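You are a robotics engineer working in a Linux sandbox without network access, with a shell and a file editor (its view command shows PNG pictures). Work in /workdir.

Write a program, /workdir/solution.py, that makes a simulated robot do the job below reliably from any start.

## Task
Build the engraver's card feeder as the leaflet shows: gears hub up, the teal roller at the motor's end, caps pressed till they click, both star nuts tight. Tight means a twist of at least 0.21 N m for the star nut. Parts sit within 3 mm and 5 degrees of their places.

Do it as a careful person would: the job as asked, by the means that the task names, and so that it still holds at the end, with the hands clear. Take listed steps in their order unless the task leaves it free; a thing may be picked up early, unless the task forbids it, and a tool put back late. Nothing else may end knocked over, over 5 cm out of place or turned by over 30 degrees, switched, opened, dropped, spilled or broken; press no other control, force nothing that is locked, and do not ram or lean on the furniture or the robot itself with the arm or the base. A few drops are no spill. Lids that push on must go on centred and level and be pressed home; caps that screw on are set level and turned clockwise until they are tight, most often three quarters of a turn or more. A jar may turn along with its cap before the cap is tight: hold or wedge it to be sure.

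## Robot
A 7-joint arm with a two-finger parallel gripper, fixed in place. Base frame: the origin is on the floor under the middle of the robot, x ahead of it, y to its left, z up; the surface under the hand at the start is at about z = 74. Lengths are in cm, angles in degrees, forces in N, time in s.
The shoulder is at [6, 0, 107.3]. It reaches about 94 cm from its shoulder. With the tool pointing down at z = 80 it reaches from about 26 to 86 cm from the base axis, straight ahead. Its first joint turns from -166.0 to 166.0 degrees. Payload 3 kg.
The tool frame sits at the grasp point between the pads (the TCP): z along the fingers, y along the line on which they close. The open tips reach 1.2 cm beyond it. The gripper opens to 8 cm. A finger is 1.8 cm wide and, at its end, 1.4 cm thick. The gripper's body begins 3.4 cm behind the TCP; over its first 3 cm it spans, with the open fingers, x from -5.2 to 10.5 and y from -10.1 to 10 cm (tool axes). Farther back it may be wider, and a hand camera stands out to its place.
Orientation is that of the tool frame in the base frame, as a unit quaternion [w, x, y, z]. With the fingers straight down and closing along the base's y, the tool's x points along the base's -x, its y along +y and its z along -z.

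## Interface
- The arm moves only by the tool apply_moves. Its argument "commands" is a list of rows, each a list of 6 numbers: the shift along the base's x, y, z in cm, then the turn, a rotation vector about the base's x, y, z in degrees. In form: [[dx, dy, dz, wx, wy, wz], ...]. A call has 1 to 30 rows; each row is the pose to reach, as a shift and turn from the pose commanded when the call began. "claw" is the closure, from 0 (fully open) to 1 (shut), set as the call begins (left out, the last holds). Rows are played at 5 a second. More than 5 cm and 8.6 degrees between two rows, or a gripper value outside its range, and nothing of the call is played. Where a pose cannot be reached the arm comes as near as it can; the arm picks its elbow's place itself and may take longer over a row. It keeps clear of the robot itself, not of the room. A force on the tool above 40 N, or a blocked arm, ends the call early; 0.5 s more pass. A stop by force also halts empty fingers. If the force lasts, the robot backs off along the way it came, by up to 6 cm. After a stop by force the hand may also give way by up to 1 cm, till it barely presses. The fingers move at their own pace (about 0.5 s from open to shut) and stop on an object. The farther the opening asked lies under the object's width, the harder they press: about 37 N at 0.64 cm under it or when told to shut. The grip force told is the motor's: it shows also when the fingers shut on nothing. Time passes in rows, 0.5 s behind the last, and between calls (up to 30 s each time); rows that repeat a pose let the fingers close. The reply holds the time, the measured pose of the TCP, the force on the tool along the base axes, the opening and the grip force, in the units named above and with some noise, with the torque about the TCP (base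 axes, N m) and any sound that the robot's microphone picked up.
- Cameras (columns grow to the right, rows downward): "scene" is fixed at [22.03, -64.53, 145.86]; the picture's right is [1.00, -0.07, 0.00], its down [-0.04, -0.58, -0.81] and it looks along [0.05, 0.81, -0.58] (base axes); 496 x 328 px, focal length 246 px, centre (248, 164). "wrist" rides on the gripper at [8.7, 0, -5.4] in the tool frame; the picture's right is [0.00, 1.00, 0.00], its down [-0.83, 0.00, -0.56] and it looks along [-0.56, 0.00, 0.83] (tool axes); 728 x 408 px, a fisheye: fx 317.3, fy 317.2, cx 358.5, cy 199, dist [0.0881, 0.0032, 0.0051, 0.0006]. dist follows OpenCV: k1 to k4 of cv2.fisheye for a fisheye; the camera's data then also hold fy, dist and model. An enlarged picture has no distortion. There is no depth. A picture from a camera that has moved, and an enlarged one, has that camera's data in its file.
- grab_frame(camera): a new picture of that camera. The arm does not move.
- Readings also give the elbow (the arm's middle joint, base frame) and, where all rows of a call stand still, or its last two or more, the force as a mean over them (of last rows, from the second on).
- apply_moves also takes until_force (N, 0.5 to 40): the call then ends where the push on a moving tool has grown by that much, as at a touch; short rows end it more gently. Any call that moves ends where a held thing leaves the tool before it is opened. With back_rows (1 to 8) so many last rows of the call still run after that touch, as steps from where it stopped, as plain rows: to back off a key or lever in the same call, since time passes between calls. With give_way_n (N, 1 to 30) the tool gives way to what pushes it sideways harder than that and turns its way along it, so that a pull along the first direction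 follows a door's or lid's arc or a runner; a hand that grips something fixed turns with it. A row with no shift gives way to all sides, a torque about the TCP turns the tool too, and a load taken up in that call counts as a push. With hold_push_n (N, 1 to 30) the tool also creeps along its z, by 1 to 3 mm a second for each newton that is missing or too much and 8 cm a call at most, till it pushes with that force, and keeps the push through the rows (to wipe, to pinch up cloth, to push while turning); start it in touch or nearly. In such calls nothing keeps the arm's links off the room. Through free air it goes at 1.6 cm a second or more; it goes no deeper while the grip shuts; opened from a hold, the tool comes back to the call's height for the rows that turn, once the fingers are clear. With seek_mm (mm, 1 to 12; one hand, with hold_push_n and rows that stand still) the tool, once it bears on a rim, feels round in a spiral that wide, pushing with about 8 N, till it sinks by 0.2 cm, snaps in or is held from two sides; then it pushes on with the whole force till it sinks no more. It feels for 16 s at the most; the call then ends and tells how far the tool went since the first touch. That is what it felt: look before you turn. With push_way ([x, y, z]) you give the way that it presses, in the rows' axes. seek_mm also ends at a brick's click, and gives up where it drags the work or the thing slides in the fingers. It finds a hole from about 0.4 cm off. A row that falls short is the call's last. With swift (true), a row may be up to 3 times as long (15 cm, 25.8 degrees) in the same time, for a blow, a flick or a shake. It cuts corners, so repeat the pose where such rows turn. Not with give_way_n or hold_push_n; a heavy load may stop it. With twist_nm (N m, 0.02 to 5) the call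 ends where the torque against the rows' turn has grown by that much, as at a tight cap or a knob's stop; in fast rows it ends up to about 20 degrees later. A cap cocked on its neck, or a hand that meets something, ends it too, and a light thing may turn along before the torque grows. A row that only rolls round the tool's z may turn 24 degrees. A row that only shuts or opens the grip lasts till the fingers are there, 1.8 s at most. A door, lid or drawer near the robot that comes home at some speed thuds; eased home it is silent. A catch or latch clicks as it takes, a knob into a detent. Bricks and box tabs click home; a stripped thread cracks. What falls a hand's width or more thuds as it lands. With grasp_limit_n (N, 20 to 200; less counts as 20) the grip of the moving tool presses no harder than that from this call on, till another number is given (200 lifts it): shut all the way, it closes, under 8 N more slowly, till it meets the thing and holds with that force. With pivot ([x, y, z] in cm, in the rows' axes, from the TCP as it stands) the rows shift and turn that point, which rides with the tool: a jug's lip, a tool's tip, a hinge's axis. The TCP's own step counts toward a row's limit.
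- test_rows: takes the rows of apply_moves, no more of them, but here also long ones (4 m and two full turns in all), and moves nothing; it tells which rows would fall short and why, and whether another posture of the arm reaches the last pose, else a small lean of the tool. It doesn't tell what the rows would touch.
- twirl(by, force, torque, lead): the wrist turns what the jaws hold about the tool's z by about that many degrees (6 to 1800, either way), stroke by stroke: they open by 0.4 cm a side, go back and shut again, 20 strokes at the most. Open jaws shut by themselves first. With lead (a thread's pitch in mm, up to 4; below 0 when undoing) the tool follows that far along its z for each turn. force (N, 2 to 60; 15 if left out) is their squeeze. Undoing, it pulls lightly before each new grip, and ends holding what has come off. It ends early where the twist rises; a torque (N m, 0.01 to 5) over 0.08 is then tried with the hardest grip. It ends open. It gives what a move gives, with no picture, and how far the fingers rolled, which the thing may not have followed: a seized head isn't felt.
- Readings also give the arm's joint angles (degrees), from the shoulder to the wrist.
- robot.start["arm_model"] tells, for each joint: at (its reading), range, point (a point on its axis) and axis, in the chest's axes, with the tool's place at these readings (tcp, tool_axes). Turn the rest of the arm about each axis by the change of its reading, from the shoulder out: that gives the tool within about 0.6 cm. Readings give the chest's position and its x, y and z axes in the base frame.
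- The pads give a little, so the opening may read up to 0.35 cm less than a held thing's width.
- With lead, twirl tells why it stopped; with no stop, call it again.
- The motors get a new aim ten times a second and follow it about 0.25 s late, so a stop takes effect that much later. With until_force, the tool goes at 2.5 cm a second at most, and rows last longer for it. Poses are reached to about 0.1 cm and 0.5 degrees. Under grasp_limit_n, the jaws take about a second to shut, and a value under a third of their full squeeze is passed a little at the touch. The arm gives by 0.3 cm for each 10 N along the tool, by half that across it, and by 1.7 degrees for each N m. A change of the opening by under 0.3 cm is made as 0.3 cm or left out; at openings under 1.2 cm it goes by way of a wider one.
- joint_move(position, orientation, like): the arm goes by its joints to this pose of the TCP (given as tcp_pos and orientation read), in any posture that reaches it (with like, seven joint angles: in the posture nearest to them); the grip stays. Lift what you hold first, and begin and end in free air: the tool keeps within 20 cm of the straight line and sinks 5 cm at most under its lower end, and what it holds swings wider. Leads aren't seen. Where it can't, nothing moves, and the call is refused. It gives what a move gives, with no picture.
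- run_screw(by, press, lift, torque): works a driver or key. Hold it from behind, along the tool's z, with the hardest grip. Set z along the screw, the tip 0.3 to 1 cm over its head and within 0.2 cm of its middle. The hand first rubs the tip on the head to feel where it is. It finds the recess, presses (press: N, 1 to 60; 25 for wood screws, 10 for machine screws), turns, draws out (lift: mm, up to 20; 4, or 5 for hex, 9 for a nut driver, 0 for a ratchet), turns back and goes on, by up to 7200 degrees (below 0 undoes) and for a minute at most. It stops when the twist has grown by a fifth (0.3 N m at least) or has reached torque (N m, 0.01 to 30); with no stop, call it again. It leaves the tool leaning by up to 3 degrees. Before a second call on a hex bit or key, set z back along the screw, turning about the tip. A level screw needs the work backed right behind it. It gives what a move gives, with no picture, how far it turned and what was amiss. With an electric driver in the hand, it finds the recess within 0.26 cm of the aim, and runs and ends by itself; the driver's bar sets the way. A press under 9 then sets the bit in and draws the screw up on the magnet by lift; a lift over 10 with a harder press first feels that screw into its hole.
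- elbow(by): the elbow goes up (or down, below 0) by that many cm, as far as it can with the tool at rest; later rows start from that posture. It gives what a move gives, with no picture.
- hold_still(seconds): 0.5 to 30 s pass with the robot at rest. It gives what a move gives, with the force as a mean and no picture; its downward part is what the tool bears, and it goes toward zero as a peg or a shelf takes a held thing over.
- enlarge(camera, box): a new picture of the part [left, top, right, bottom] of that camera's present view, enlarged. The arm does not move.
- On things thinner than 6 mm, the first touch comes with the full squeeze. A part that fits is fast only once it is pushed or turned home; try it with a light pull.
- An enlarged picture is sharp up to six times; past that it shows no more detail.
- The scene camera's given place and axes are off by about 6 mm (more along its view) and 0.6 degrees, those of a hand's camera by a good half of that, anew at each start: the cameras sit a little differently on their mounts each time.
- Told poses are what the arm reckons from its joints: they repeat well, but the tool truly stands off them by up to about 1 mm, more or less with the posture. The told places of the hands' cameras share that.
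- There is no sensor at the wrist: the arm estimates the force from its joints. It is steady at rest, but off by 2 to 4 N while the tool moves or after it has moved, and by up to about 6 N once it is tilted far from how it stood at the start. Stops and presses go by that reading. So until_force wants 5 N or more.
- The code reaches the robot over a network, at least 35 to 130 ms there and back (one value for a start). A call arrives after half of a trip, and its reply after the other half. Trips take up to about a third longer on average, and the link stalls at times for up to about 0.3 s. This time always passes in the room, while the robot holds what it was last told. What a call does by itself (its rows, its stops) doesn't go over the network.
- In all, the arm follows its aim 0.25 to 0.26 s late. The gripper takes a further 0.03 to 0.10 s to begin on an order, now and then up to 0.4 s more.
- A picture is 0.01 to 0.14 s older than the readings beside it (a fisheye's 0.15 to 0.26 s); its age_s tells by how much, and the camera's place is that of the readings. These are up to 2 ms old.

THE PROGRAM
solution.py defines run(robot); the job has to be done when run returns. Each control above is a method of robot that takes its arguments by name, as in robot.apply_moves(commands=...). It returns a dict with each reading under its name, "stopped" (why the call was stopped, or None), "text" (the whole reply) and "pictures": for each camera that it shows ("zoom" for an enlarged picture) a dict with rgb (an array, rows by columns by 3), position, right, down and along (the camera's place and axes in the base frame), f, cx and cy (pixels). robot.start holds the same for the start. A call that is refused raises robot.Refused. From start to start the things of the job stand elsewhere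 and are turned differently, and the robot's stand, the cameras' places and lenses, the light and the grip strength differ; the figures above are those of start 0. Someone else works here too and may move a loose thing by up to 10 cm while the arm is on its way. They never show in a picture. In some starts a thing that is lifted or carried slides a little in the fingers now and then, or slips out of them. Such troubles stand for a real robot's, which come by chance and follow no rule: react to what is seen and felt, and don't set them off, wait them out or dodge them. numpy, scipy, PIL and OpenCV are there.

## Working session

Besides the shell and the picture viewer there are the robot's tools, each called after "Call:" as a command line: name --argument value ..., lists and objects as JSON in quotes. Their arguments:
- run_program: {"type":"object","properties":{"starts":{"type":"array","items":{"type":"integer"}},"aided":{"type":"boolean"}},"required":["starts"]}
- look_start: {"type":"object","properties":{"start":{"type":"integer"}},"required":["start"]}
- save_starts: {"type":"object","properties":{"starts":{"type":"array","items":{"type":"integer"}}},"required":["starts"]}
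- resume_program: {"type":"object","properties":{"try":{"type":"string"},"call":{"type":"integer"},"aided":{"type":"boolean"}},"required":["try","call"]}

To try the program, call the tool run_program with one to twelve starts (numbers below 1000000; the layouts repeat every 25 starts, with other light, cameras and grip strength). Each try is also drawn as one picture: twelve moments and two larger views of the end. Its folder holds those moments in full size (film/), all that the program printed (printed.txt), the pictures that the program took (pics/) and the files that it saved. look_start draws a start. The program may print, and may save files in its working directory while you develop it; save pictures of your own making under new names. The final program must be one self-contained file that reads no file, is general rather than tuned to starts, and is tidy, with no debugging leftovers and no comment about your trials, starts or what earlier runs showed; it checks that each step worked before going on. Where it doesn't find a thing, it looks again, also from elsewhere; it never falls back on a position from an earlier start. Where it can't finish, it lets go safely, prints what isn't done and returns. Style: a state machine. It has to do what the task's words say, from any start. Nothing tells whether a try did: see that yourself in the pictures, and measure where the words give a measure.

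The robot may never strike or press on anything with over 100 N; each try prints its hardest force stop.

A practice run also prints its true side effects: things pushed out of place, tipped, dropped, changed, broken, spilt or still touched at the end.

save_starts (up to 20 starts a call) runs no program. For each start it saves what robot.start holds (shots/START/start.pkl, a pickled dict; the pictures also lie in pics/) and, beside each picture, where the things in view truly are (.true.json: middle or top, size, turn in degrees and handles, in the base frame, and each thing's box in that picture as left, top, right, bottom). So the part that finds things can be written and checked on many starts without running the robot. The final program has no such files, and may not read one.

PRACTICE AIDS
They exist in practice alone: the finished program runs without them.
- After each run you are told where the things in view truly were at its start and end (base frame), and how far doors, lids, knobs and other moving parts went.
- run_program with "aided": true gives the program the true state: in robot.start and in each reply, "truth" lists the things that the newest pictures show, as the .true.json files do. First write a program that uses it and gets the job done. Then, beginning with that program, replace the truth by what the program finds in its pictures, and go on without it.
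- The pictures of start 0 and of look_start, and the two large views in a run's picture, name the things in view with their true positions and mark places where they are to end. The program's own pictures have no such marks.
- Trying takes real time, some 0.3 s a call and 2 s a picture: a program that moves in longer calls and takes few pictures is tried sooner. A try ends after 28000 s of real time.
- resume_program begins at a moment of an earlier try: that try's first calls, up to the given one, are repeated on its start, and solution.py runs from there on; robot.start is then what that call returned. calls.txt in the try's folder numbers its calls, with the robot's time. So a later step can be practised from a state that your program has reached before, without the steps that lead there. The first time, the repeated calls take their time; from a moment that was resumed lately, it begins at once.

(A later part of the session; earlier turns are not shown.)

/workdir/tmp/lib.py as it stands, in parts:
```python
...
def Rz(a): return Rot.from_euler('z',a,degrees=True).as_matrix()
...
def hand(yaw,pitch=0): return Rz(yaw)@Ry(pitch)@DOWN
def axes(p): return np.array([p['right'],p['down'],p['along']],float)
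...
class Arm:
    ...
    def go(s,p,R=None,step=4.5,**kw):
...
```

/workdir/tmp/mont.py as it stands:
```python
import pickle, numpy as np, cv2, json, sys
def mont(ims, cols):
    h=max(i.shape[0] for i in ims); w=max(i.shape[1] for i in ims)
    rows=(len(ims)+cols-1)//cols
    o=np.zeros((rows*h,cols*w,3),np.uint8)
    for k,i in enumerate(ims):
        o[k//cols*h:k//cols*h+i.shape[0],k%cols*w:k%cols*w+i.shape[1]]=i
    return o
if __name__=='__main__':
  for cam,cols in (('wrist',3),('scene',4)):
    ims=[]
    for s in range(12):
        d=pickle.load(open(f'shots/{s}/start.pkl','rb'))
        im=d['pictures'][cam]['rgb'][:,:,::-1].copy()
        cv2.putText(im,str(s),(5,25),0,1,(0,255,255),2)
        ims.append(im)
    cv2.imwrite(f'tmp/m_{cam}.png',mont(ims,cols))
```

View /workdir/tmp/a.png

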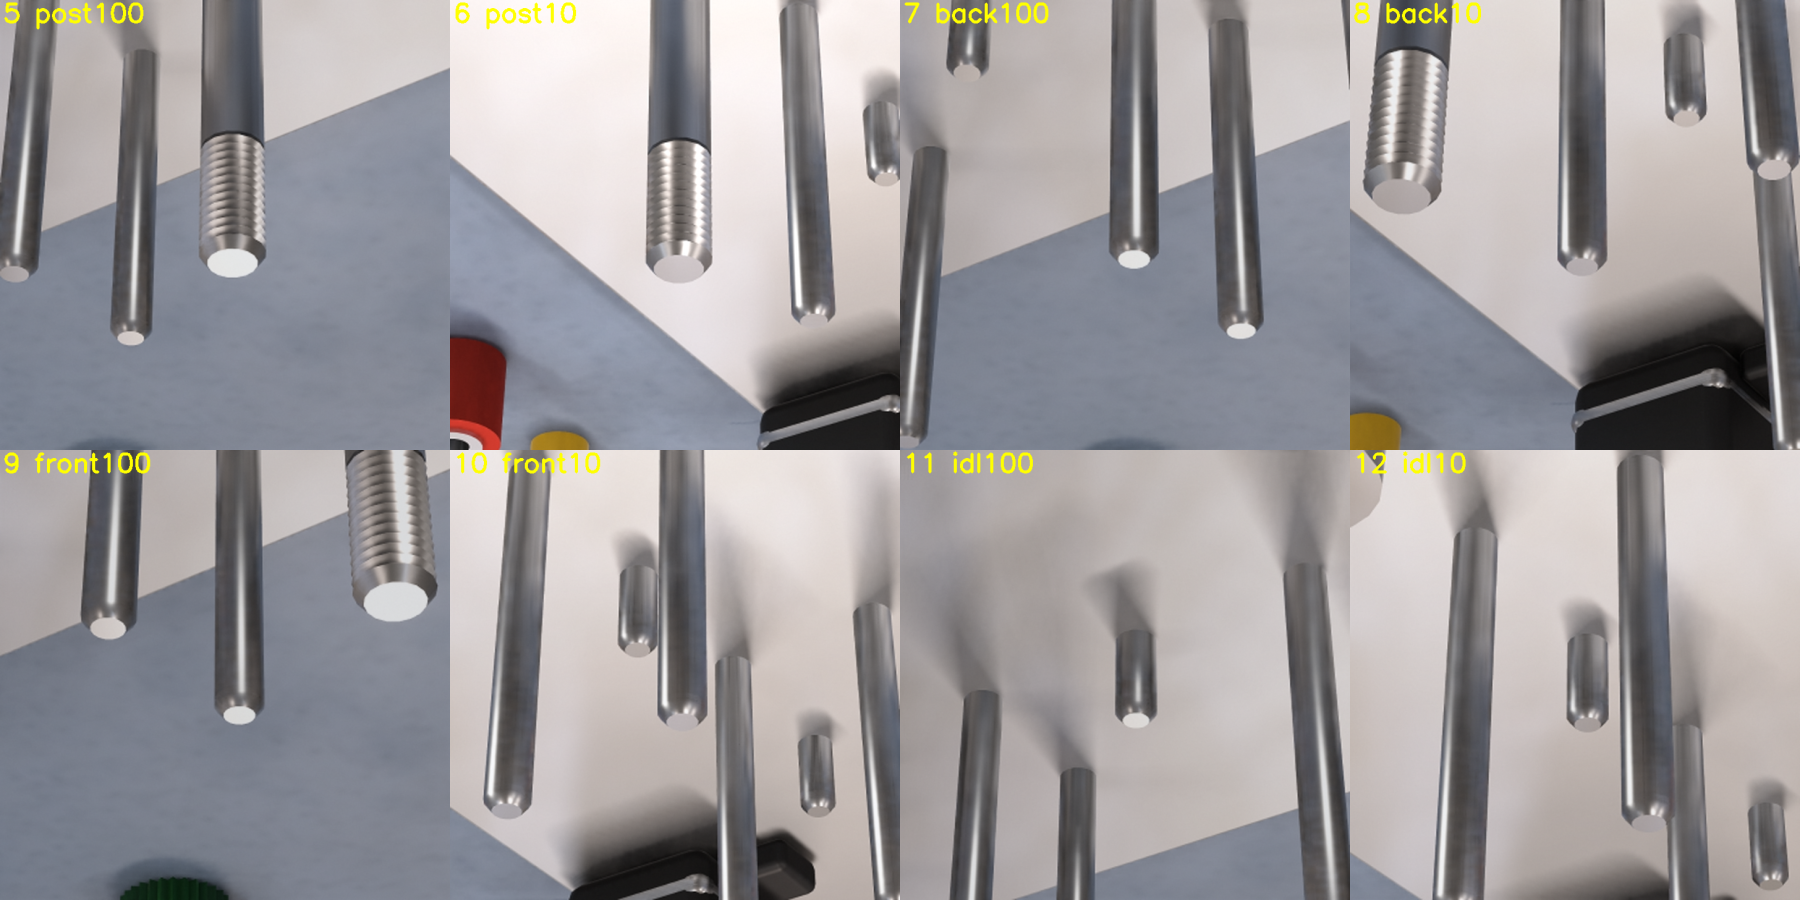

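View /workdir/tmp/b.png

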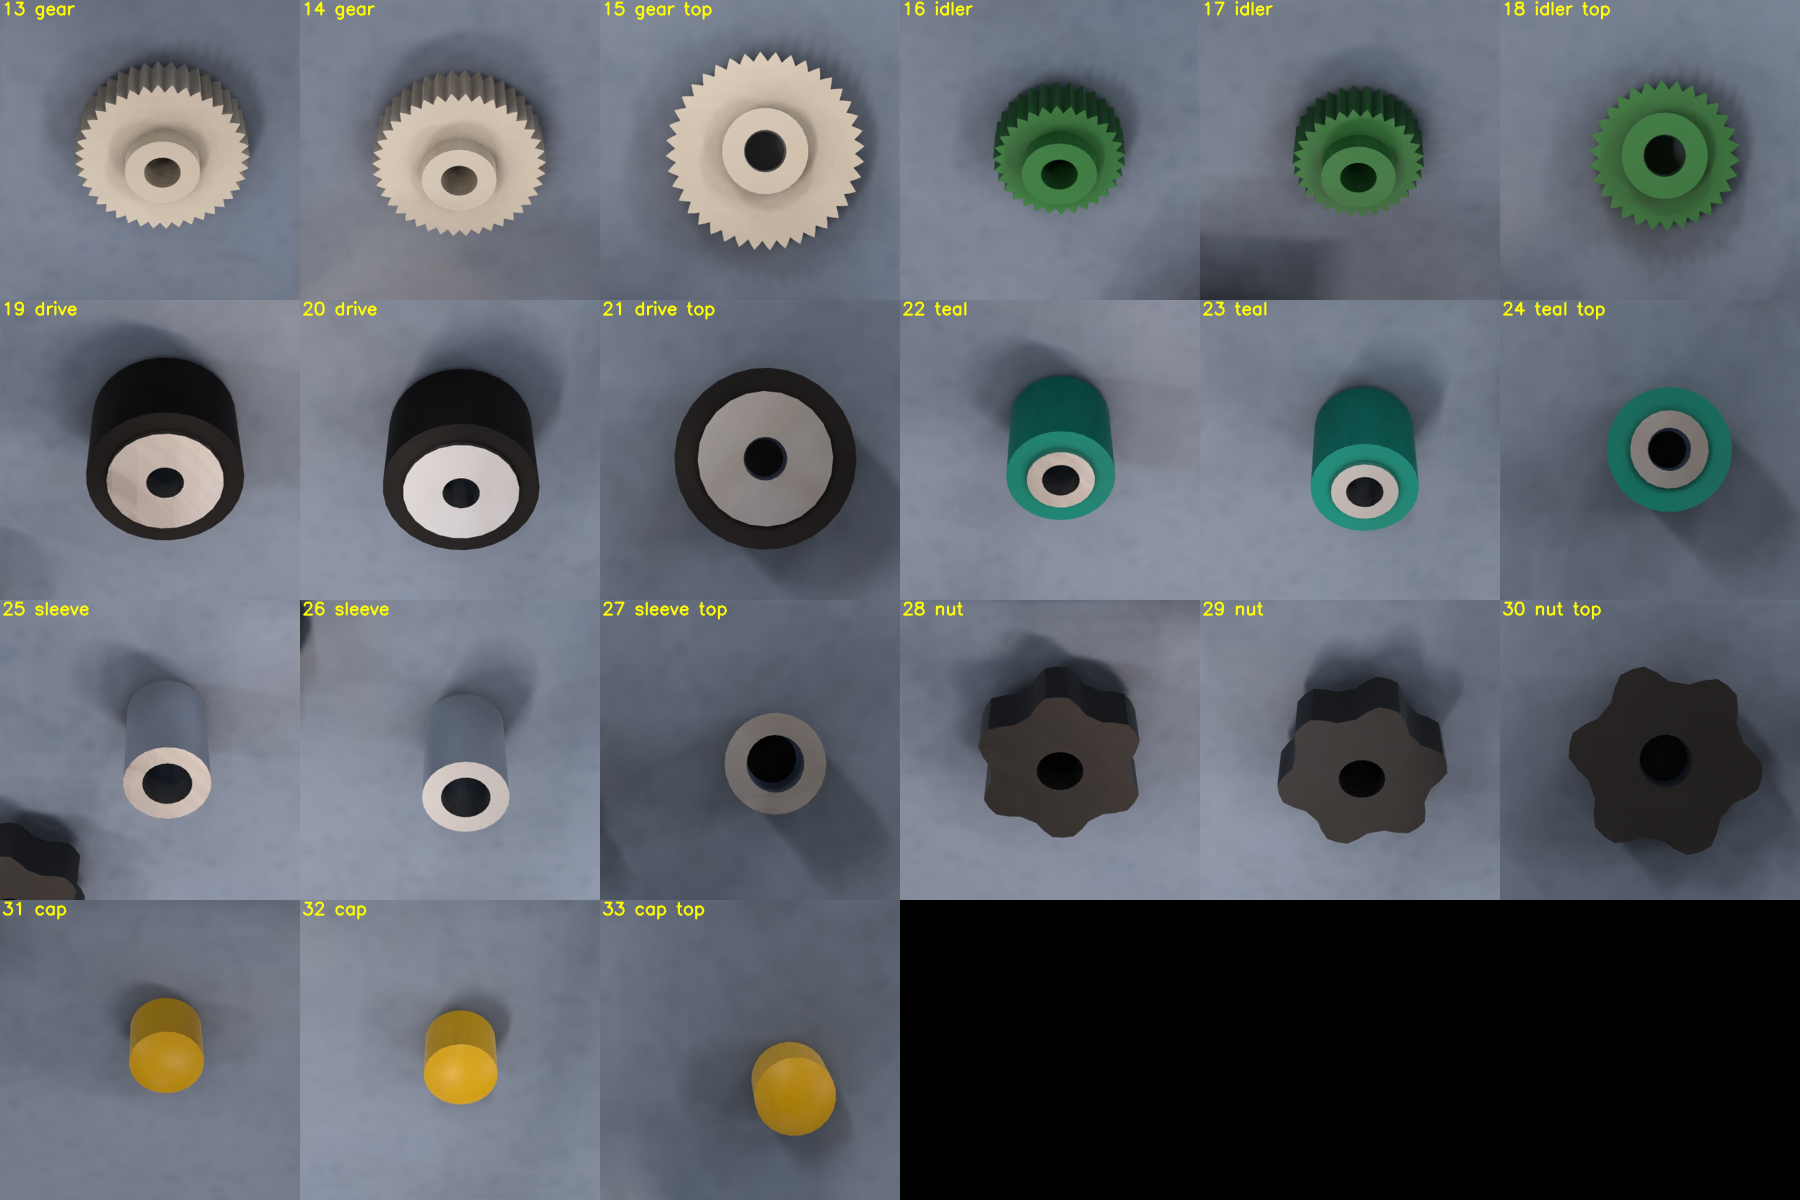

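```bash
cd /workdir; cat > tmp/meas.py <<'E'
import sys; sys.path.insert(0,'tmp')
from lib import *
from scipy.optimize import least_squares
from scipy.ndimage import map_coordinates
def rv(w): return Rot.from_rotvec(w,degrees=True).as_matrix()
def cam(pic,off):
    A=axes(pic).T; u,_,vt=np.linalg.svd(A); A=u@vt
    return pic['position']+A@off[:3], A@rv(off[3:6])
def proj(pic,C,A,X):
    c=(X-C)@A
    return np.stack([pic['cx']+pic['f']*c[:,0]/c[:,2],pic['cy']+pic['f']*c[:,1]/c[:,2]],-1)
def circle(x,y,z,r,n=24,eye=None,side=0):
    a=np.arange(n)*2*np.pi/n
    if side:
        a=np.arctan2(eye[1]-y,eye[0]-x)+np.linspace(-1.2,1.2,n//2)+(np.pi if side<0 else 0)
    return np.c_[x+r*np.cos(a),y+r*np.sin(a),np.full(len(a),z)],np.c_[-np.sin(a),np.cos(a),0*a]
def sil(x,y,z0,z1,r,eye,n=8):
    d=np.hypot(eye[0]-x,eye[1]-y); a=np.arctan2(eye[1]-y,eye[0]-x); b=np.arccos(min(1,r/d))
    z=np.linspace(z0,z1,n)
    X=np.concatenate([np.c_[np.full(n,x+r*np.cos(a+s*b)),np.full(n,y+r*np.sin(a+s*b)),z] for s in(-1,1)])
    return X,np.tile([0,0,1.],(2*n,1))
def seg(A,B,n):
    A=np.array(A,float);B=np.array(B,float); t=(np.arange(n)+.5)/n
    return A+t[:,None]*(B-A),np.tile((B-A)/np.linalg.norm(B-A),(n,1))
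def find(img,uv,tan,W):
    nrm=np.c_[-tan[:,1],tan[:,0]]; s=np.linspace(-W-1,W+1,int(2*(W+1)/0.5)+1)
    P=uv[:,None,None]+s[None,:,None,None]*nrm[:,None,None]+np.array([-1.5,0,1.5])[None,None,:,None]*tan[:,None,None]
    v=cv2.remap(img,P[...,0].reshape(len(uv),-1).astype('f4'),P[...,1].reshape(len(uv),-1).astype('f4'),cv2.INTER_CUBIC,borderMode=cv2.BORDER_REPLICATE).reshape(len(uv),len(s),3,3).mean(2)
    g=np.linalg.norm(v[:,2:]-v[:,:-2],axis=2); s=s[1:-1]
    pk=(g[:,1:-1]>=g[:,2:])&(g[:,1:-1]>g[:,:-2])
    sc=np.where(pk,g[:,1:-1]*np.exp(-.5*(s[1:-1]/(W*.7))**2),0); k=sc.argmax(1)+1; i=np.arange(len(uv))
    a,b,c=g[i,k-1],g[i,k],g[i,k+1]; d=s[k]+.5*.5*(a-c)/np.minimum(a-2*b+c,-1e-6)
    ok=(sc.max(1)>0)&(uv.min(1)>4)&(uv.max(1)<723)
    return uv+nrm*np.where(ok,d,0)[:,None],nrm,np.where(ok,np.clip((b-3)/10,0,1),0)
def solve(pics,par,free,model,Ws,prior={},half=0.0):
    # model(par,k)->(C,A,X,T) in world
    keys=[(k,i) for k in free for i in range(np.size(par[k]))]
    def setp(x):
        p={k:np.array(v,float).copy() for k,v in par.items()}
        for (k,i),v in zip(keys,x):
            if p[k].ndim: p[k][i]=v
            else: p[k]=np.float64(v)
        return p
    x=np.array([np.ravel(par[k])[i] for k,i in keys],float)
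    imgs=[cv2.GaussianBlur(p['rgb'].astype('f4'),(0,0),0.8) for p in pics]
    for W in Ws:
        p=setp(x); ms=[]
        for k,pic in enumerate(pics):
            C,A,X,T=model(p,k); uv=proj(pic,C,A,X)-half; t=proj(pic,C,A,X+T*.01)-half-uv; t/=np.linalg.norm(t,axis=1)[:,None]+1e-12
            ms.append(find(imgs[k],uv,t,W*(pic['f']/800)**.5))
        def res(x,w=None):
            p=setp(x); r=[]
            for k,pic in enumerate(pics):
                C,A,X,T=model(p,k); m,n,wt=ms[k]
                r.append(((proj(pic,C,A,X)-half-m)*n).sum(1)*wt)
            return np.concatenate(r),np.concatenate([np.ravel((p[k]-m)/s) for k,(m,s) in prior.items()]+[np.zeros(1)])
        r,q=res(x); J=np.array([(np.concatenate(res(x+1e-4*e))-np.r_[r,q])/1e-4 for e in np.eye(len(x))]).T
        dx=np.zeros(len(x)); r0=np.r_[r,q]
        for it in range(12):
            e=r0+J@dx; w=np.r_[1/(1+(e[:len(r)]/max(.35,W/5))**2),np.ones(len(q))]
            dx=-np.linalg.solve((J.T*w)@J+1e-3*np.eye(len(x)),(J.T*w)@r0)
        x=x+dx; r,q=res(x)
    print('median res',np.median(np.abs(r[r!=0])),'n',(r!=0).sum())
    return setp(x)
def draw(pic,C,A,X,sc=1):
    im=cv2.resize(pic['rgb'][:,:,::-1].copy(),None,fx=sc,fy=sc,interpolation=cv2.INTER_CUBIC)
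    for u,v in (proj(pic,C,A,X)+.5)*sc-.5: cv2.circle(im,(int(u*16),int(v*16)),14,(0,0,255),-1,cv2.LINE_AA,4)
    return im
E
cat > tmp/ba.py <<'E'
import sys; sys.path.insert(0,'tmp')
from meas import *
from mont import mont
o8=pickle.load(open('runs/008_start0/views.pkl','rb')); o9=pickle.load(open('runs/009_start0/views.pkl','rb'))
pics=[o[1] for o in o8[:9]+o9[:13]]
par=dict(off=np.zeros(6),pose=[42.4,33.8,74,0,0,-138],th=1.2,hx=11,hy=6.25,yb=-.85,yf=-3.45,xs=5.6,xp=9,xi=2.8,rs=.25,rp=.4,rc=.9,zc=2.8,zp=8.1,zb=7.3,zf=6.7,zi=2.5,rt=.17,rtp=.3)
for k in range(len(pics)): par[f'd{k}']=np.zeros(6)
def model(p,k):
    C,A=cam(pics[k],p['off']+p[f'd{k}']); R=rv(np.r_[p['pose'][3:5],0])@Rz(p['pose'][5]); t=p['pose'][:3]; eye=(C-t)@R
    F=[]; hx,hy,th=p['hx'],p['hy'],p['th']
    c=[(-hx,-hy,th),(hx,-hy,th),(hx,hy,th),(-hx,hy,th)]
    C0=cam(pics[k],np.zeros(6))[0]; e0=(C0-[42.4,33.8,74])@Rz(-138)
    far=[e0[1]>-6,e0[0]<10.8,e0[1]<6,e0[0]>-10.8]
    for i in range(4):
        if far[i]: F.append(seg(c[i],c[(i+1)%4],40))
    for s in(-1,0,1):
        for y,z in((p['yb'],p['zb']),(p['yf'],p['zf'])):
            F.append(sil(s*p['xs'],y,th+.5,z-.4,p['rs'],eye,10)); F.append(circle(s*p['xs'],y,z,p['rt'],10))
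    for s in(-1,1):
        F+= [sil(s*p['xp'],p['yb'],3.2,6,p['rp'],eye,10),circle(s*p['xp'],p['yb'],p['zp'],p['rtp'],14),sil(s*p['xp'],p['yb'],th+.2,p['zc']-.2,p['rc'],eye,5),circle(s*p['xp'],p['yb'],p['zc'],p['rc'],20)]
        F+= [sil(s*p['xi'],p['yb'],th+.3,p['zi']-.3,p['rs'],eye,3),circle(s*p['xi'],p['yb'],p['zi'],p['rt'],10)]
    X=np.concatenate([f[0] for f in F]); T=np.concatenate([f[1] for f in F])
    return C,A,X@R.T+t,T@R.T
if __name__=='__main__':
    allp=pics; pics=allp[:14]
    par=solve(pics,par,['off','pose'],model,[20,14,10,7])
    dims=['hx','hy','yb','yf','xs','xp','xi','rs','rp','rc','zc','zp','zb','zf','zi','rt','rtp']
    par=solve(pics,par,['off','pose']+dims,model,[8,6,5,4])
    print({k:np.round(v,3).tolist() for k,v in par.items() if k[0]!='d'})
    pickle.dump(par,open('tmp/par.pkl','wb'))
    cv2.imwrite('tmp/a.png',mont([draw(allp[k],*model(par,k)[:3]) for k in (5,8,9,10)],2))
E
time python3 tmp/ba.py
```

```text
median res 1.1339674819347227 n 6469
median res 0.4215743727526746 n 6441
{'off': [-0.079, 0.018, -0.401, 0.078, -0.019, -0.104], 'pose': [42.43, 33.823, 74.056, -0.077, -0.113, -137.228], 'th': 1.2, 'hx': 10.973, 'hy': 6.213, 'yb': -0.689, 'yf': -3.306, 'xs': 5.622, 'xp': 9.033, 'xi': 2.814, 'rs': 0.296, 'rp': 0.392, 'rc': 0.948, 'zc': 2.796, 'zp': 8.049, 'zb': 6.936, 'zf': 6.552, 'zi': 2.703, 'rt': 0.2, 'rtp': 0.302}
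real	0m3.564s
user	0m3.868s
sys	0m0.292s
```

View /workdir/tmp/a.png

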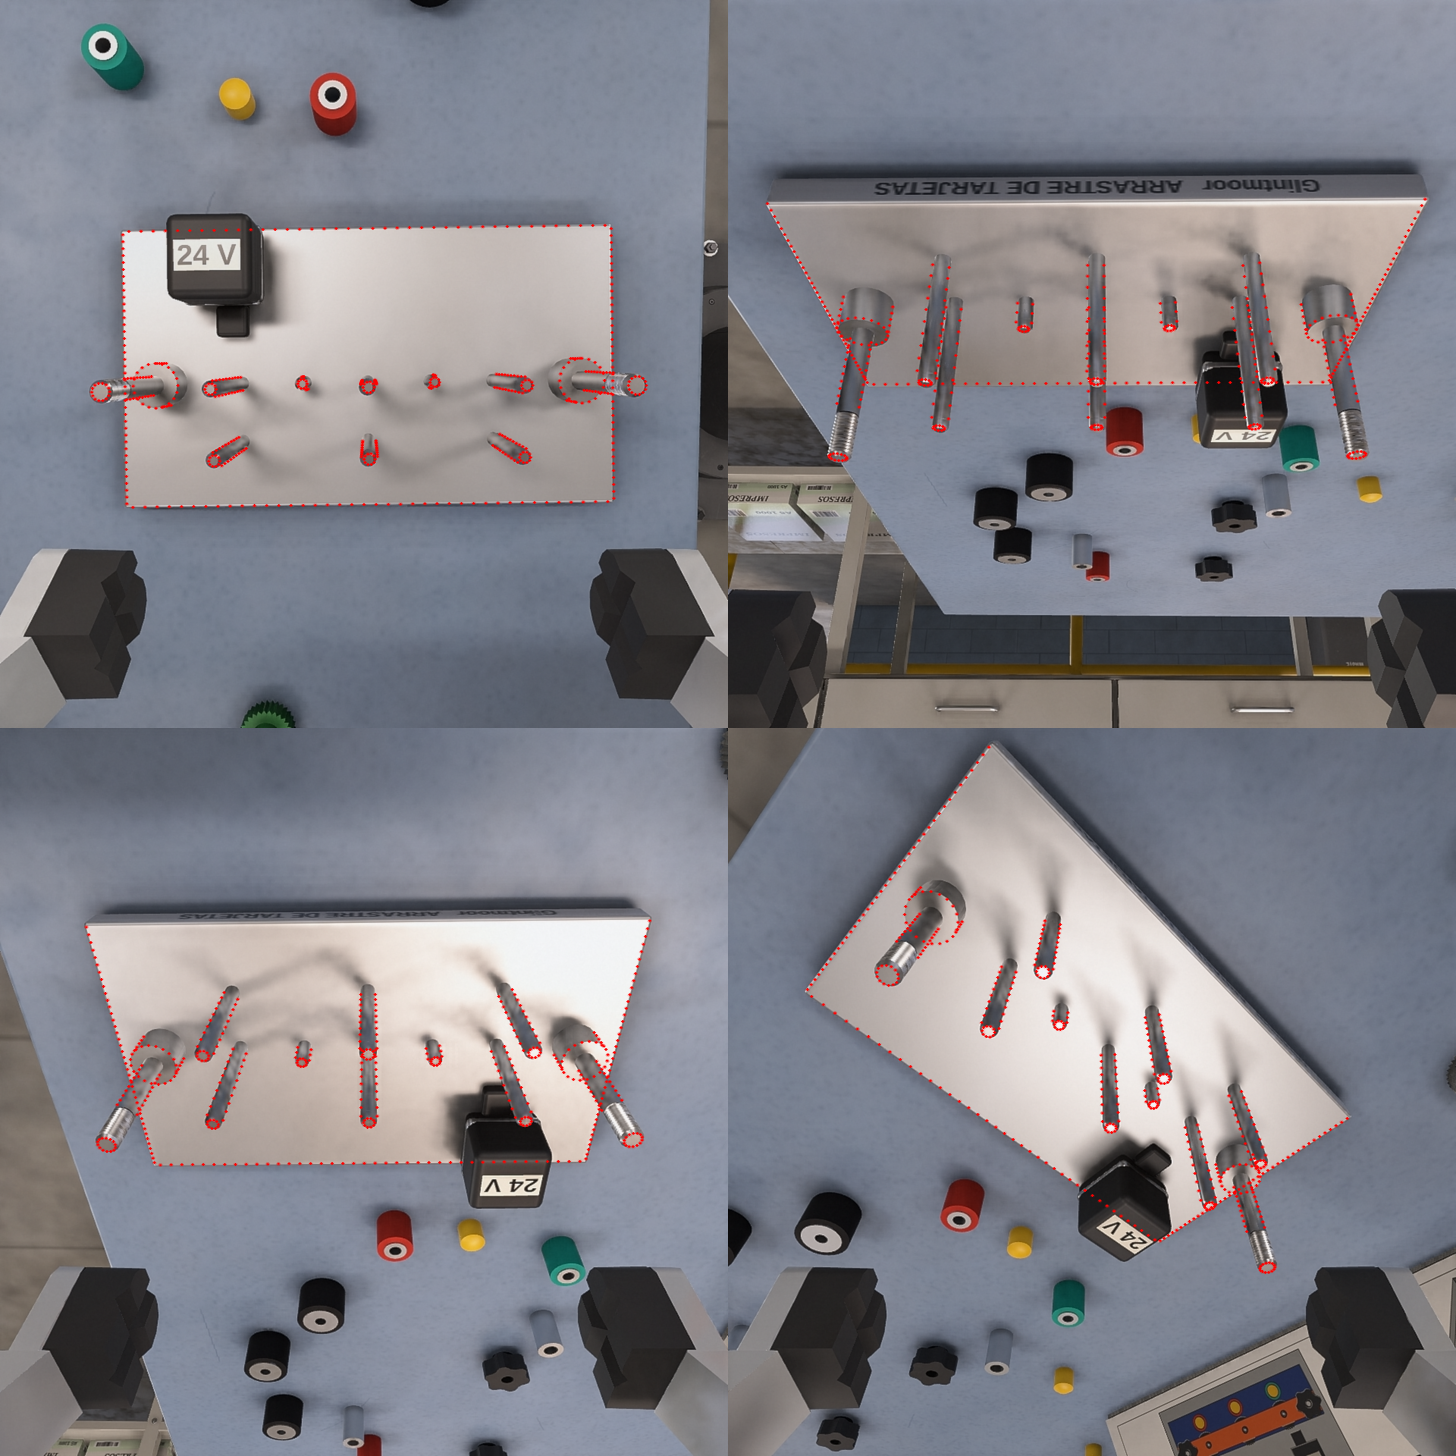

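```bash
cd /workdir; cat > tmp/ba2.py <<'E'
import sys; sys.path.insert(0,'tmp')
import ba
from ba import *
np.set_printoptions(suppress=True,linewidth=200)
par=pickle.load(open('tmp/par.pkl','rb'))
par['xs']=5.6
ds=[f'd{k}' for k in range(len(pics))]
prior={d:(0,np.array([.03,.03,.03,.06,.06,.06])) for d in ds}
dims=['hx','hy','yb','yf','xp','xi','rs','rp','rc','zc','zp','zb','zf','zi','rt','rtp']
par=solve(pics,par,['off','pose']+ds+dims,model,[6,5,4,3,3],prior)
print({k:np.round(v,3).tolist() for k,v in par.items() if k[0]!='d'})
for d in ds: print(d,np.round(par[d],3))
pickle.dump(par,open('tmp/par2.pkl','wb'))
cv2.imwrite('tmp/a.png',mont([draw(pics[k],*model(par,k)[:3]) for k in (15,19)],2))
E
time python3 tmp/ba2.py
```

```text
median res 0.15387490546137805 n 7178
{'off': [-0.023, -0.001, -0.296, 0.088, -0.166, 0.102], 'pose': [42.408, 33.845, 74.064, -0.049, -0.134, -137.462], 'th': 1.2, 'hx': 10.931, 'hy': 6.191, 'yb': -0.682, 'yf': -3.282, 'xs': 5.6, 'xp': 9.0, 'xi': 2.799, 'rs': 0.299, 'rp': 0.396, 'rc': 0.945, 'zc': 2.775, 'zp': 8.02, 'zb': 6.917, 'zf': 6.537, 'zi': 2.668, 'rt': 0.188, 'rtp': 0.298}
d0 [ 0.001 -0.008 -0.003  0.008  0.048  0.009]
d1 [-0.006 -0.016  0.038  0.017  0.012  0.   ]
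d2 [0.028 0.019 0.007 0.009 0.016 0.001]
d3 [ 0.016  0.018 -0.02  -0.069  0.028 -0.001]
d4 [ 0.01   0.031 -0.03  -0.063  0.024  0.005]
d5 [ 0.035  0.037 -0.017 -0.034  0.047 -0.001]
d6 [ 0.044  0.002 -0.032 -0.03   0.038  0.018]
d7 [ 0.007 -0.012 -0.028 -0.02   0.046 -0.001]
d8 [-0.017 -0.029  0.015  0.106 -0.02  -0.028]
d9 [-0.002 -0.006 -0.005  0.033  0.031  0.017]
d10 [-0.001  0.003  0.04  -0.002  0.023  0.003]
d11 [ 0.02   0.008 -0.027  0.005 -0.005  0.008]
d12 [ 0.006  0.013 -0.008 -0.056  0.026 -0.008]
d13 [-0.004  0.028 -0.043 -0.048  0.016  0.008]
d14 [-0.017  0.    -0.002 -0.027  0.003  0.017]
d15 [-0.011 -0.043  0.024  0.05  -0.08  -0.01 ]
d16 [-0.009 -0.006 -0.037 -0.011  0.01   0.009]
d17 [-0.033 -0.037  0.033  0.063 -0.078 -0.041]
d18 [ 0.     0.011 -0.    -0.041 -0.006  0.031]
d19 [-0.023 -0.003  0.057  0.056 -0.073 -0.011]
d20 [-0.017  0.014 -0.008 -0.026 -0.032  0.001]
d21 [-0.026 -0.025  0.045  0.078 -0.072 -0.027]
real	0m17.654s
user	0m18.495s
sys	0m0.340s
```

View /workdir/tmp/a.png

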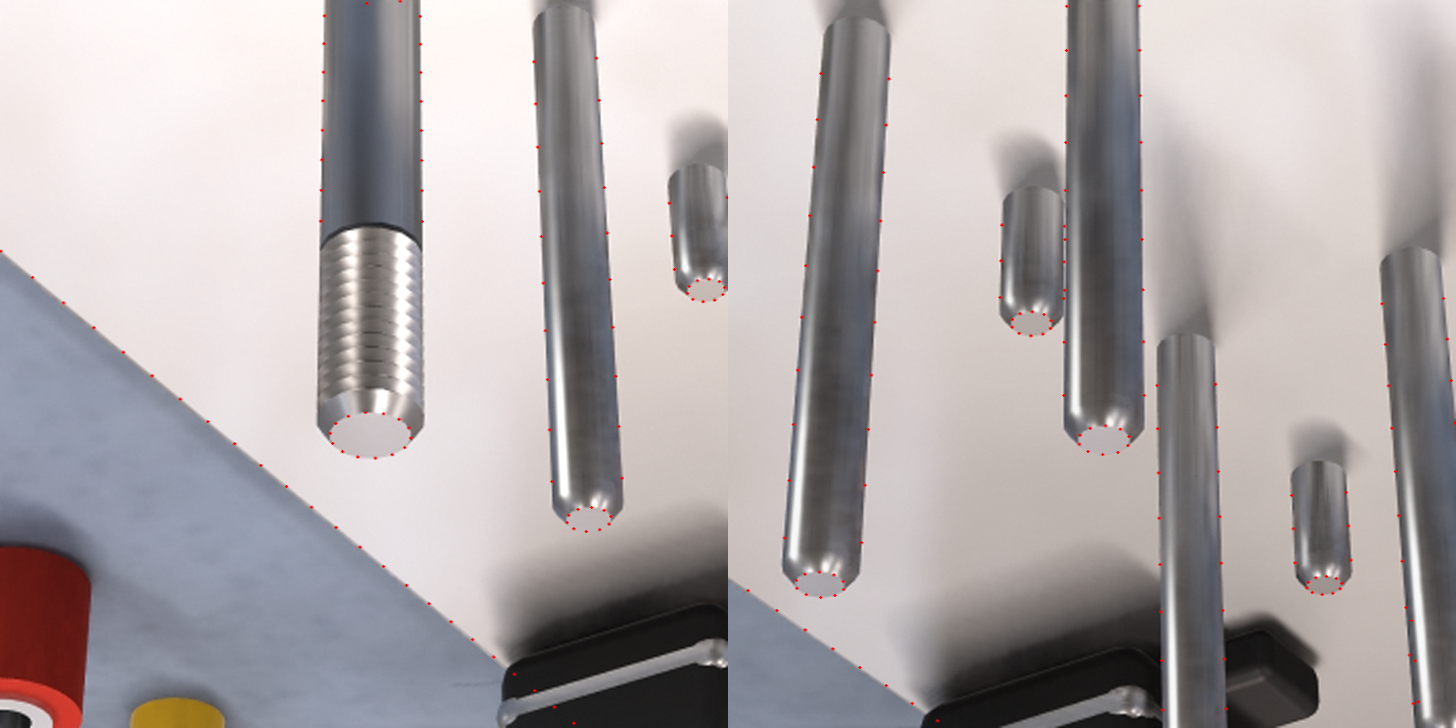

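```bash
cd /workdir
cat > tmp/parts.py <<'E'
import sys; sys.path.insert(0,'tmp')
from meas import *
from mont import mont
np.set_printoptions(suppress=True,linewidth=200)
o9=pickle.load(open('runs/009_start0/views.pkl','rb')); o8=pickle.load(open('runs/008_start0/views.pkl','rb'))
off=pickle.load(open('tmp/par2.pkl','rb'))['off']
def feats(name,p,e):
    if name in('gear','idler'):
        F=[circle(0,0,p['h'],p['ri'],40),circle(0,0,p['h'],p['rh'],40)]
        F.append(circle(0,0,p['ht'],p['rh'],20,e,1))
    elif name in('drive','teal'):
        F=[circle(0,0,p['hc'],p['ri'],40),circle(0,0,p['hc'],p['rh'],40),circle(0,0,p['h'],p['r'],60),circle(0,0,0,p['r'],30,e,1)]
        F.append(sil(0,0,.3,p['h']-.2,p['r'],e,10))
    elif name=='sleeve':
        F=[circle(0,0,p['h'],p['ri'],40),circle(0,0,p['h'],p['r'],60),circle(0,0,0,p['r'],30,e,1),sil(0,0,.3,p['h']-.2,p['r'],e,10)]
    elif name=='cap':
        F=[circle(0,0,p['h'],p['r'],60),circle(0,0,0,p['r'],30,e,1),sil(0,0,.3,p['h']-.2,p['r'],e,10)]
    elif name=='nut':
        F=[circle(0,0,p['h'],p['ri'],40)]
    return F
P=dict(gear=(13,[26.6,52.5],dict(h=1.3,ri=.35,rh=.7,ht=.9)),idler=(16,[34.5,49.6],dict(h=1.3,ri=.35,rh=.7,ht=.9)),
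 drive=(19,[52.3,18.3],dict(h=2.2,hc=2.22,ri=.35,rh=1.08,r=1.45)),teal=(22,[60.2,31],dict(h=2.2,hc=2.22,ri=.35,rh=.62,r=1.0)),
 sleeve=(25,[65,25.9],dict(h=2.4,ri=.45,r=.8)),nut=(28,[66.8,21],dict(h=1.5,ri=.42)),cap=(31,[69.8,29.9],dict(h=1.4,r=.68)))
ims=[];res={}
for name,(i,xy,dims) in P.items():
    pics=[o[1] for o in o9[i:i+3]]
    par=dict(pos=xy+[74.],**dims,**{f'd{k}':np.zeros(3) for k in range(3)})
    def model(p,k):
        C,A=cam(pics[k],off); C=C+p[f'd{k}']; F=feats(name,p,C-p['pos'])
        return C,A,np.concatenate([f[0] for f in F])+p['pos'],np.concatenate([f[1] for f in F])
    ds=['d0','d1','d2']; pr={d:(0,.03) for d in ds}
    par=solve(pics,par,['pos']+ds,model,[10,8,6],{d:(0,.01) for d in ds})
    par=solve(pics,par,['pos']+ds+[d for d in dims if not(name in('gear','idler','nut') and d=='h')],model,[7,5,4,3,2],pr)
    print(name,{k:np.round(v,3).tolist() for k,v in par.items()})
    ims.append(draw(pics[0],*model(par,0)[:3])[120:620,120:620]); res[name]=par
    if name in('gear','idler','nut'):
        C,A=model(par,2)[:2]; z={'nut':par['h']}.get(name,par.get('ht'))
        th=np.radians(np.arange(0,360,.5)); r=np.arange(.9,1.9,.004)
        X=np.stack([np.cos(th)[:,None]*r,np.sin(th)[:,None]*r,np.full((len(th),len(r)),z)],-1)+par['pos']
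        uv=proj(pics[2],C,A,X.reshape(-1,3)).reshape(len(th),-1,2).astype('f4')
        v=cv2.remap(cv2.GaussianBlur(pics[2]['rgb'].astype('f4'),(0,0),1),uv[...,0],uv[...,1],cv2.INTER_LINEAR)
        rr=r[np.linalg.norm(np.gradient(v,axis=1),axis=2).argmax(1)]
        f=np.fft.rfft(rr)/len(rr)*2; print('  radius',np.percentile(rr,[2,50,98]),'mean',rr.mean(),[(k,round(abs(f[k]),3),round(np.degrees(np.angle(f[k])))) for k in np.argsort(-abs(f))[1:6]])
        if name=='nut':
            ph=-np.angle(f[6])/6; t=(np.degrees(th-ph)+30)%60-30
            print('phase',np.degrees(ph),[round(float(np.median(rr[abs(abs(t)-a)<.6])),3) for a in range(0,31,2)])
cv2.imwrite('tmp/a.png',mont(ims,4))
# deck and bar
pics=[o[1] for o in o8[9:11]+o9[34:38]]
for name,pose,dims in (('deck',[31.2,64.5,76,-65],dict(hx=10.2,hy=2.75,yb=1.3,yf=-1.3,rs=.38,rf=.38,rp=.48)),('bar',[38.3,67.7,76.2,-65],dict(hx=10.2,hy=1.1,yb=0,rs=.38,rp=.48))):
    par=dict(pos=pose,**dims,**{f'd{k}':np.zeros(3) for k in range(6)})
    def model(p,k):
        C,A=cam(pics[k],off); C=C+p[f'd{k}']; R=Rz(p['pos'][3]); hx,hy=p['hx'],p['hy']
        c=[(-hx,-hy,0),(hx,-hy,0),(hx,hy,0),(-hx,hy,0)]
        F=[seg(c[i],c[(i+1)%4],[40,10][i%2]) for i in range(4)]+[circle(x,p['yb'],0,p['rs']) for x in(-5.6,0,5.6)]+[circle(x,p['yb'],0,p['rp']) for x in(-9,9)]
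        if name=='deck': F+=[circle(x,p['yf'],0,p['rf']) for x in(-5.6,0,5.6)]
        return C,A,np.concatenate([f[0] for f in F])@R.T+p['pos'][:3],np.concatenate([f[1] for f in F])@R.T
    ds=[f'd{k}' for k in range(6)]; pr={d:(0,.03) for d in ds}
    par=solve(pics,par,['pos']+ds,model,[10,8,6],{d:(0,.01) for d in ds})
    par=solve(pics,par,['pos']+ds+list(dims),model,[5,4,3,2],pr)
    print(name,{k:np.round(v,3).tolist() for k,v in par.items()})
E
time python3 tmp/parts.py
```

```text
median res 0.5026303666996699 n 268
median res 0.12544778244784108 n 265
gear {'pos': [26.555, 52.522, 74.038], 'h': 1.3, 'ri': 0.343, 'rh': 0.7, 'ht': 0.904, 'd0': [0.021, -0.004, -0.002], 'd1': [-0.029, -0.03, 0.009], 'd2': [0.007, 0.034, -0.007]}
  radius [1.508 1.584 1.656] mean 1.5815944444444447 [(np.int64(40), np.float64(0.064), 43), (np.int64(120), np.float64(0.006), 129), (np.int64(1), np.float64(0.002), -2), (np.int64(200), np.float64(0.001), -136), (np.int64(39), np.float64(0.001), -147)]
median res 0.4518804838791105 n 267
median res 0.11525133819077837 n 267
idler {'pos': [34.5, 49.652, 74.022], 'h': 1.3, 'ri': 0.343, 'rh': 0.701, 'ht': 0.902, 'd0': [0.02, -0.015, -0.007], 'd1': [-0.015, -0.011, 0.013], 'd2': [-0.006, 0.026, -0.006]}
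  radius [1.108 1.184 1.256] mean 1.1815722222222222 [(np.int64(30), np.float64(0.065), -125), (np.int64(90), np.float64(0.006), -14), (np.int64(1), np.float64(0.002), 10), (np.int64(31), np.float64(0.001), -117), (np.int64(150), np.float64(0.001), 94)]
median res 0.7242166319714598 n 489
median res 0.19677766911250405 n 486
drive {'pos': [52.396, 18.392, 74.091], 'h': 1.995, 'hc': 2.097, 'ri': 0.344, 'rh': 1.069, 'r': 1.45, 'd0': [0.005, -0.016, -0.009], 'd1': [-0.009, -0.007, -0.007], 'd2': [0.004, 0.023, 0.016]}
median res 0.7428733636700495 n 490
median res 0.17952731167094213 n 490
teal {'pos': [60.198, 31.132, 74.172], 'h': 1.989, 'hc': 2.091, 'ri': 0.342, 'rh': 0.62, 'r': 0.997, 'd0': [0.016, -0.006, -0.0], 'd1': [-0.006, -0.016, -0.004], 'd2': [-0.01, 0.021, 0.004]}
median res 0.24504108498651306 n 382
median res 0.150958298267282 n 375
sleeve {'pos': [65.045, 26.039, 74.043], 'h': 2.39, 'ri': 0.453, 'r': 0.8, 'd0': [-0.006, -0.031, 0.009], 'd1': [-0.015, -0.005, -0.001], 'd2': [0.02, 0.036, -0.009]}
median res 1.0757918511957199 n 120
median res 0.20462882872045596 n 120
nut {'pos': [66.866, 21.145, 74.112], 'h': 1.5, 'ri': 0.433, 'd0': [-0.006, -0.031, 0.006], 'd1': [-0.007, -0.01, -0.006], 'd2': [0.013, 0.041, -0.001]}
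  radius [1.304 1.456 1.604] mean 1.4526611111111114 [(np.int64(6), np.float64(0.164), 166), (np.int64(18), np.float64(0.014), -43), (np.int64(30), np.float64(0.005), -73), (np.int64(42), np.float64(0.003), 80), (np.int64(48), np.float64(0.002), -112)]
phase -27.61080113121044 [1.604, 1.6, 1.596, 1.592, 1.582, 1.544, 1.504, 1.472, 1.436, 1.396, 1.36, 1.324, 1.312, 1.308, 1.308, 1.306]
median res 1.9248546751388085 n 277
median res 0.19886093912679184 n 285
cap {'pos': [69.872, 29.983, 74.024], 'h': 1.196, 'r': 0.701, 'd0': [-0.005, -0.006, 0.01], 'd1': [0.02, -0.021, 0.004], 'd2': [-0.015, 0.027, -0.014]}
median res 0.2813452519967991 n 1741
median res 0.18182140495441443 n 1740
deck {'pos': [31.215, 64.507, 75.958, -65.027], 'hx': 10.189, 'hy': 2.736, 'yb': 1.292, 'yf': -1.306, 'rs': 0.385, 'rf': 0.385, 'rp': 0.48, 'd0': [-0.004, 0.106, 0.06], 'd1': [-0.013, 0.03, 0.021], 'd2': [0.013, -0.028, -0.034], 'd3': [-0.003, -0.023, -0.05], 'd4': [-0.002, -0.041, -0.014], 'd5': [0.01, -0.044, 0.016]}
median res 0.2179443649295983 n 1320
median res 0.08126348248280013 n 1313
bar {'pos': [38.282, 67.795, 76.181, -65.015], 'hx': 10.195, 'hy': 1.099, 'yb': 0.002, 'rs': 0.365, 'rp': 0.459, 'd0': [0.003, 0.11, 0.084], 'd1': [-0.014, 0.026, 0.026], 'd2': [0.019, -0.031, -0.046], 'd3': [-0.006, -0.023, -0.052], 'd4': [-0.002, -0.037, -0.018], 'd5': [0.0, -0.045, 0.006]}
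real	0m3.041s
user	0m3.494s
sys	0m0.325s
```

View /workdir/tmp/a.png

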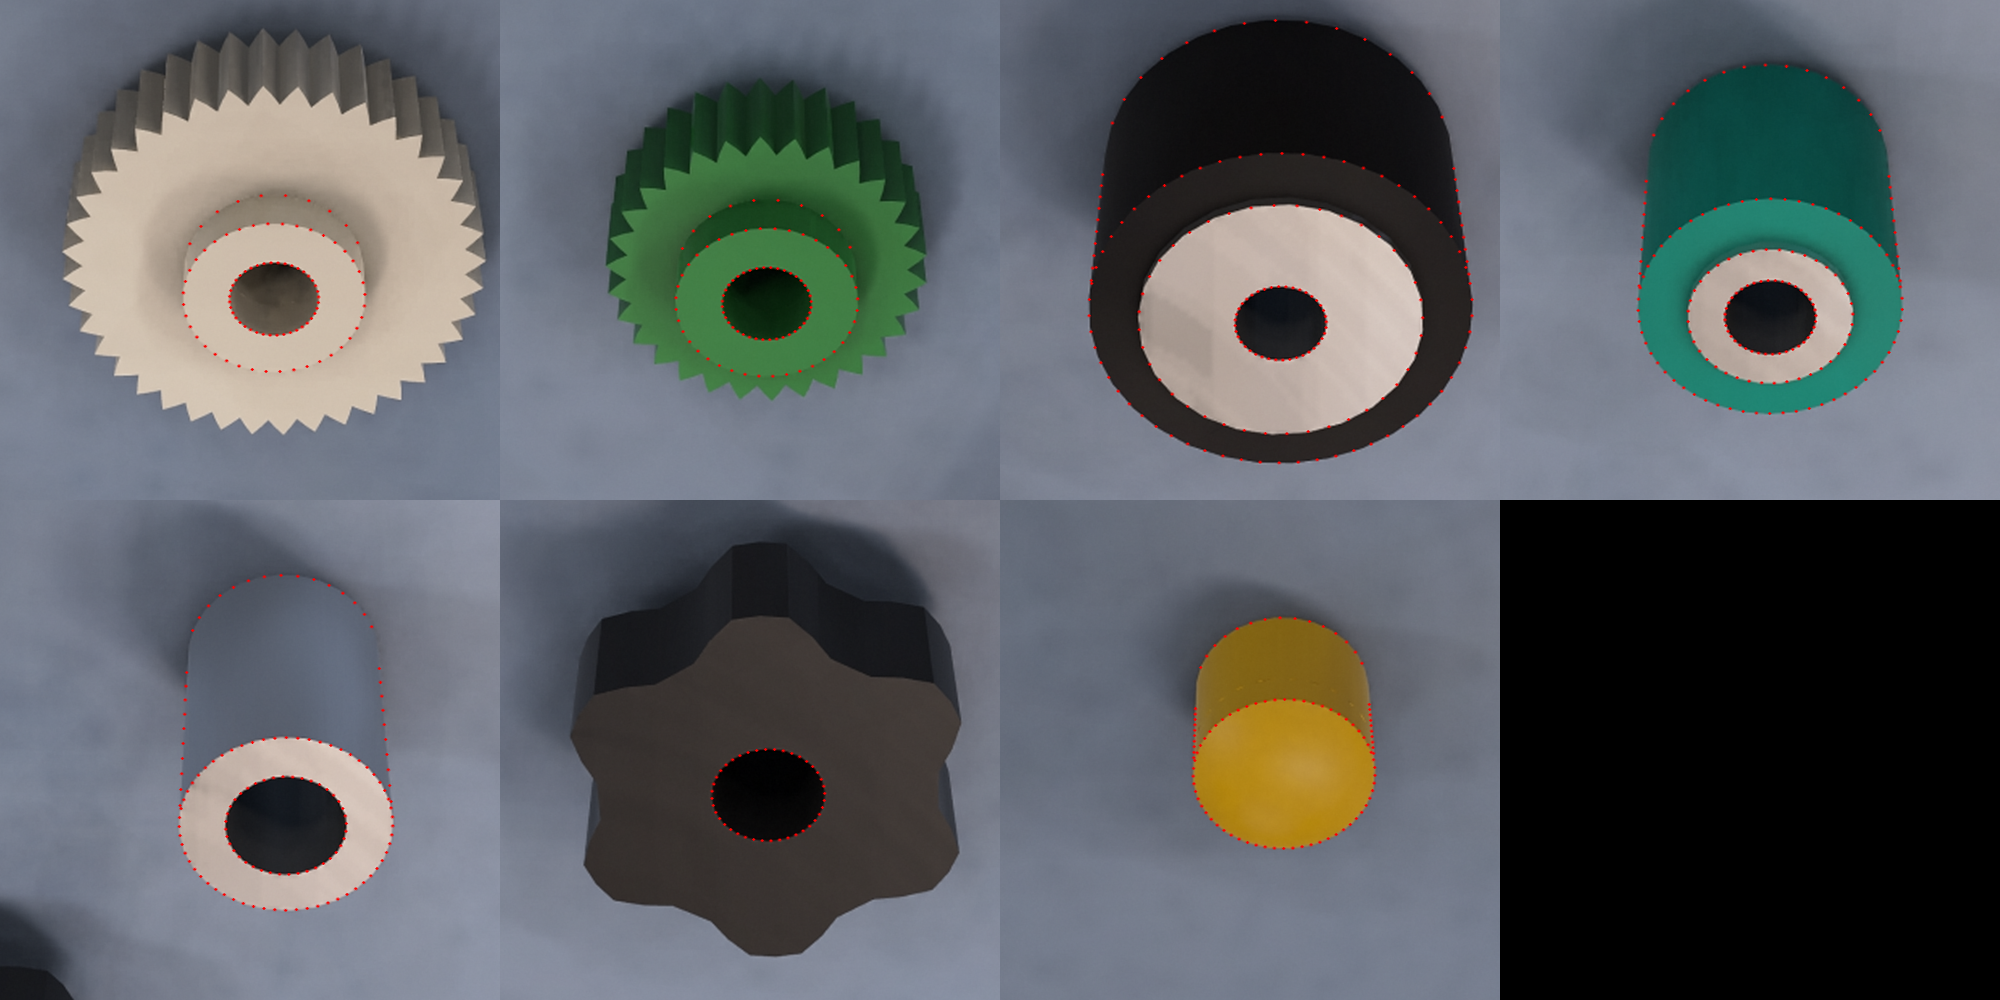

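```bash
cd /workdir
cat tmp/lib.py > solution.py; cat >> solution.py <<'E'
CAM=np.array([8.76,0.02,-5.24])
def run(robot):
    a=Arm(robot); out=[]
    az0=np.degrees(np.arctan2(a.p[1],a.p[0]-6))
    order=[-45,0,45,90] if az0<22 else [90,45,0,-45]
    for az in order:
        R=hand(az,17); p=Rz(az)@[46,0,119]+[6,0,0]-R@CAM
        a.go(p,R); robot.hold_still(seconds=0.5)
        z=robot.enlarge(camera='wrist',box=[160,175,558,195])
        out.append((az,z['pictures']['zoom'],z.get('truth')))
    pickle.dump(out,open('views.pkl','wb'))
E
```

```text
(no output)
```

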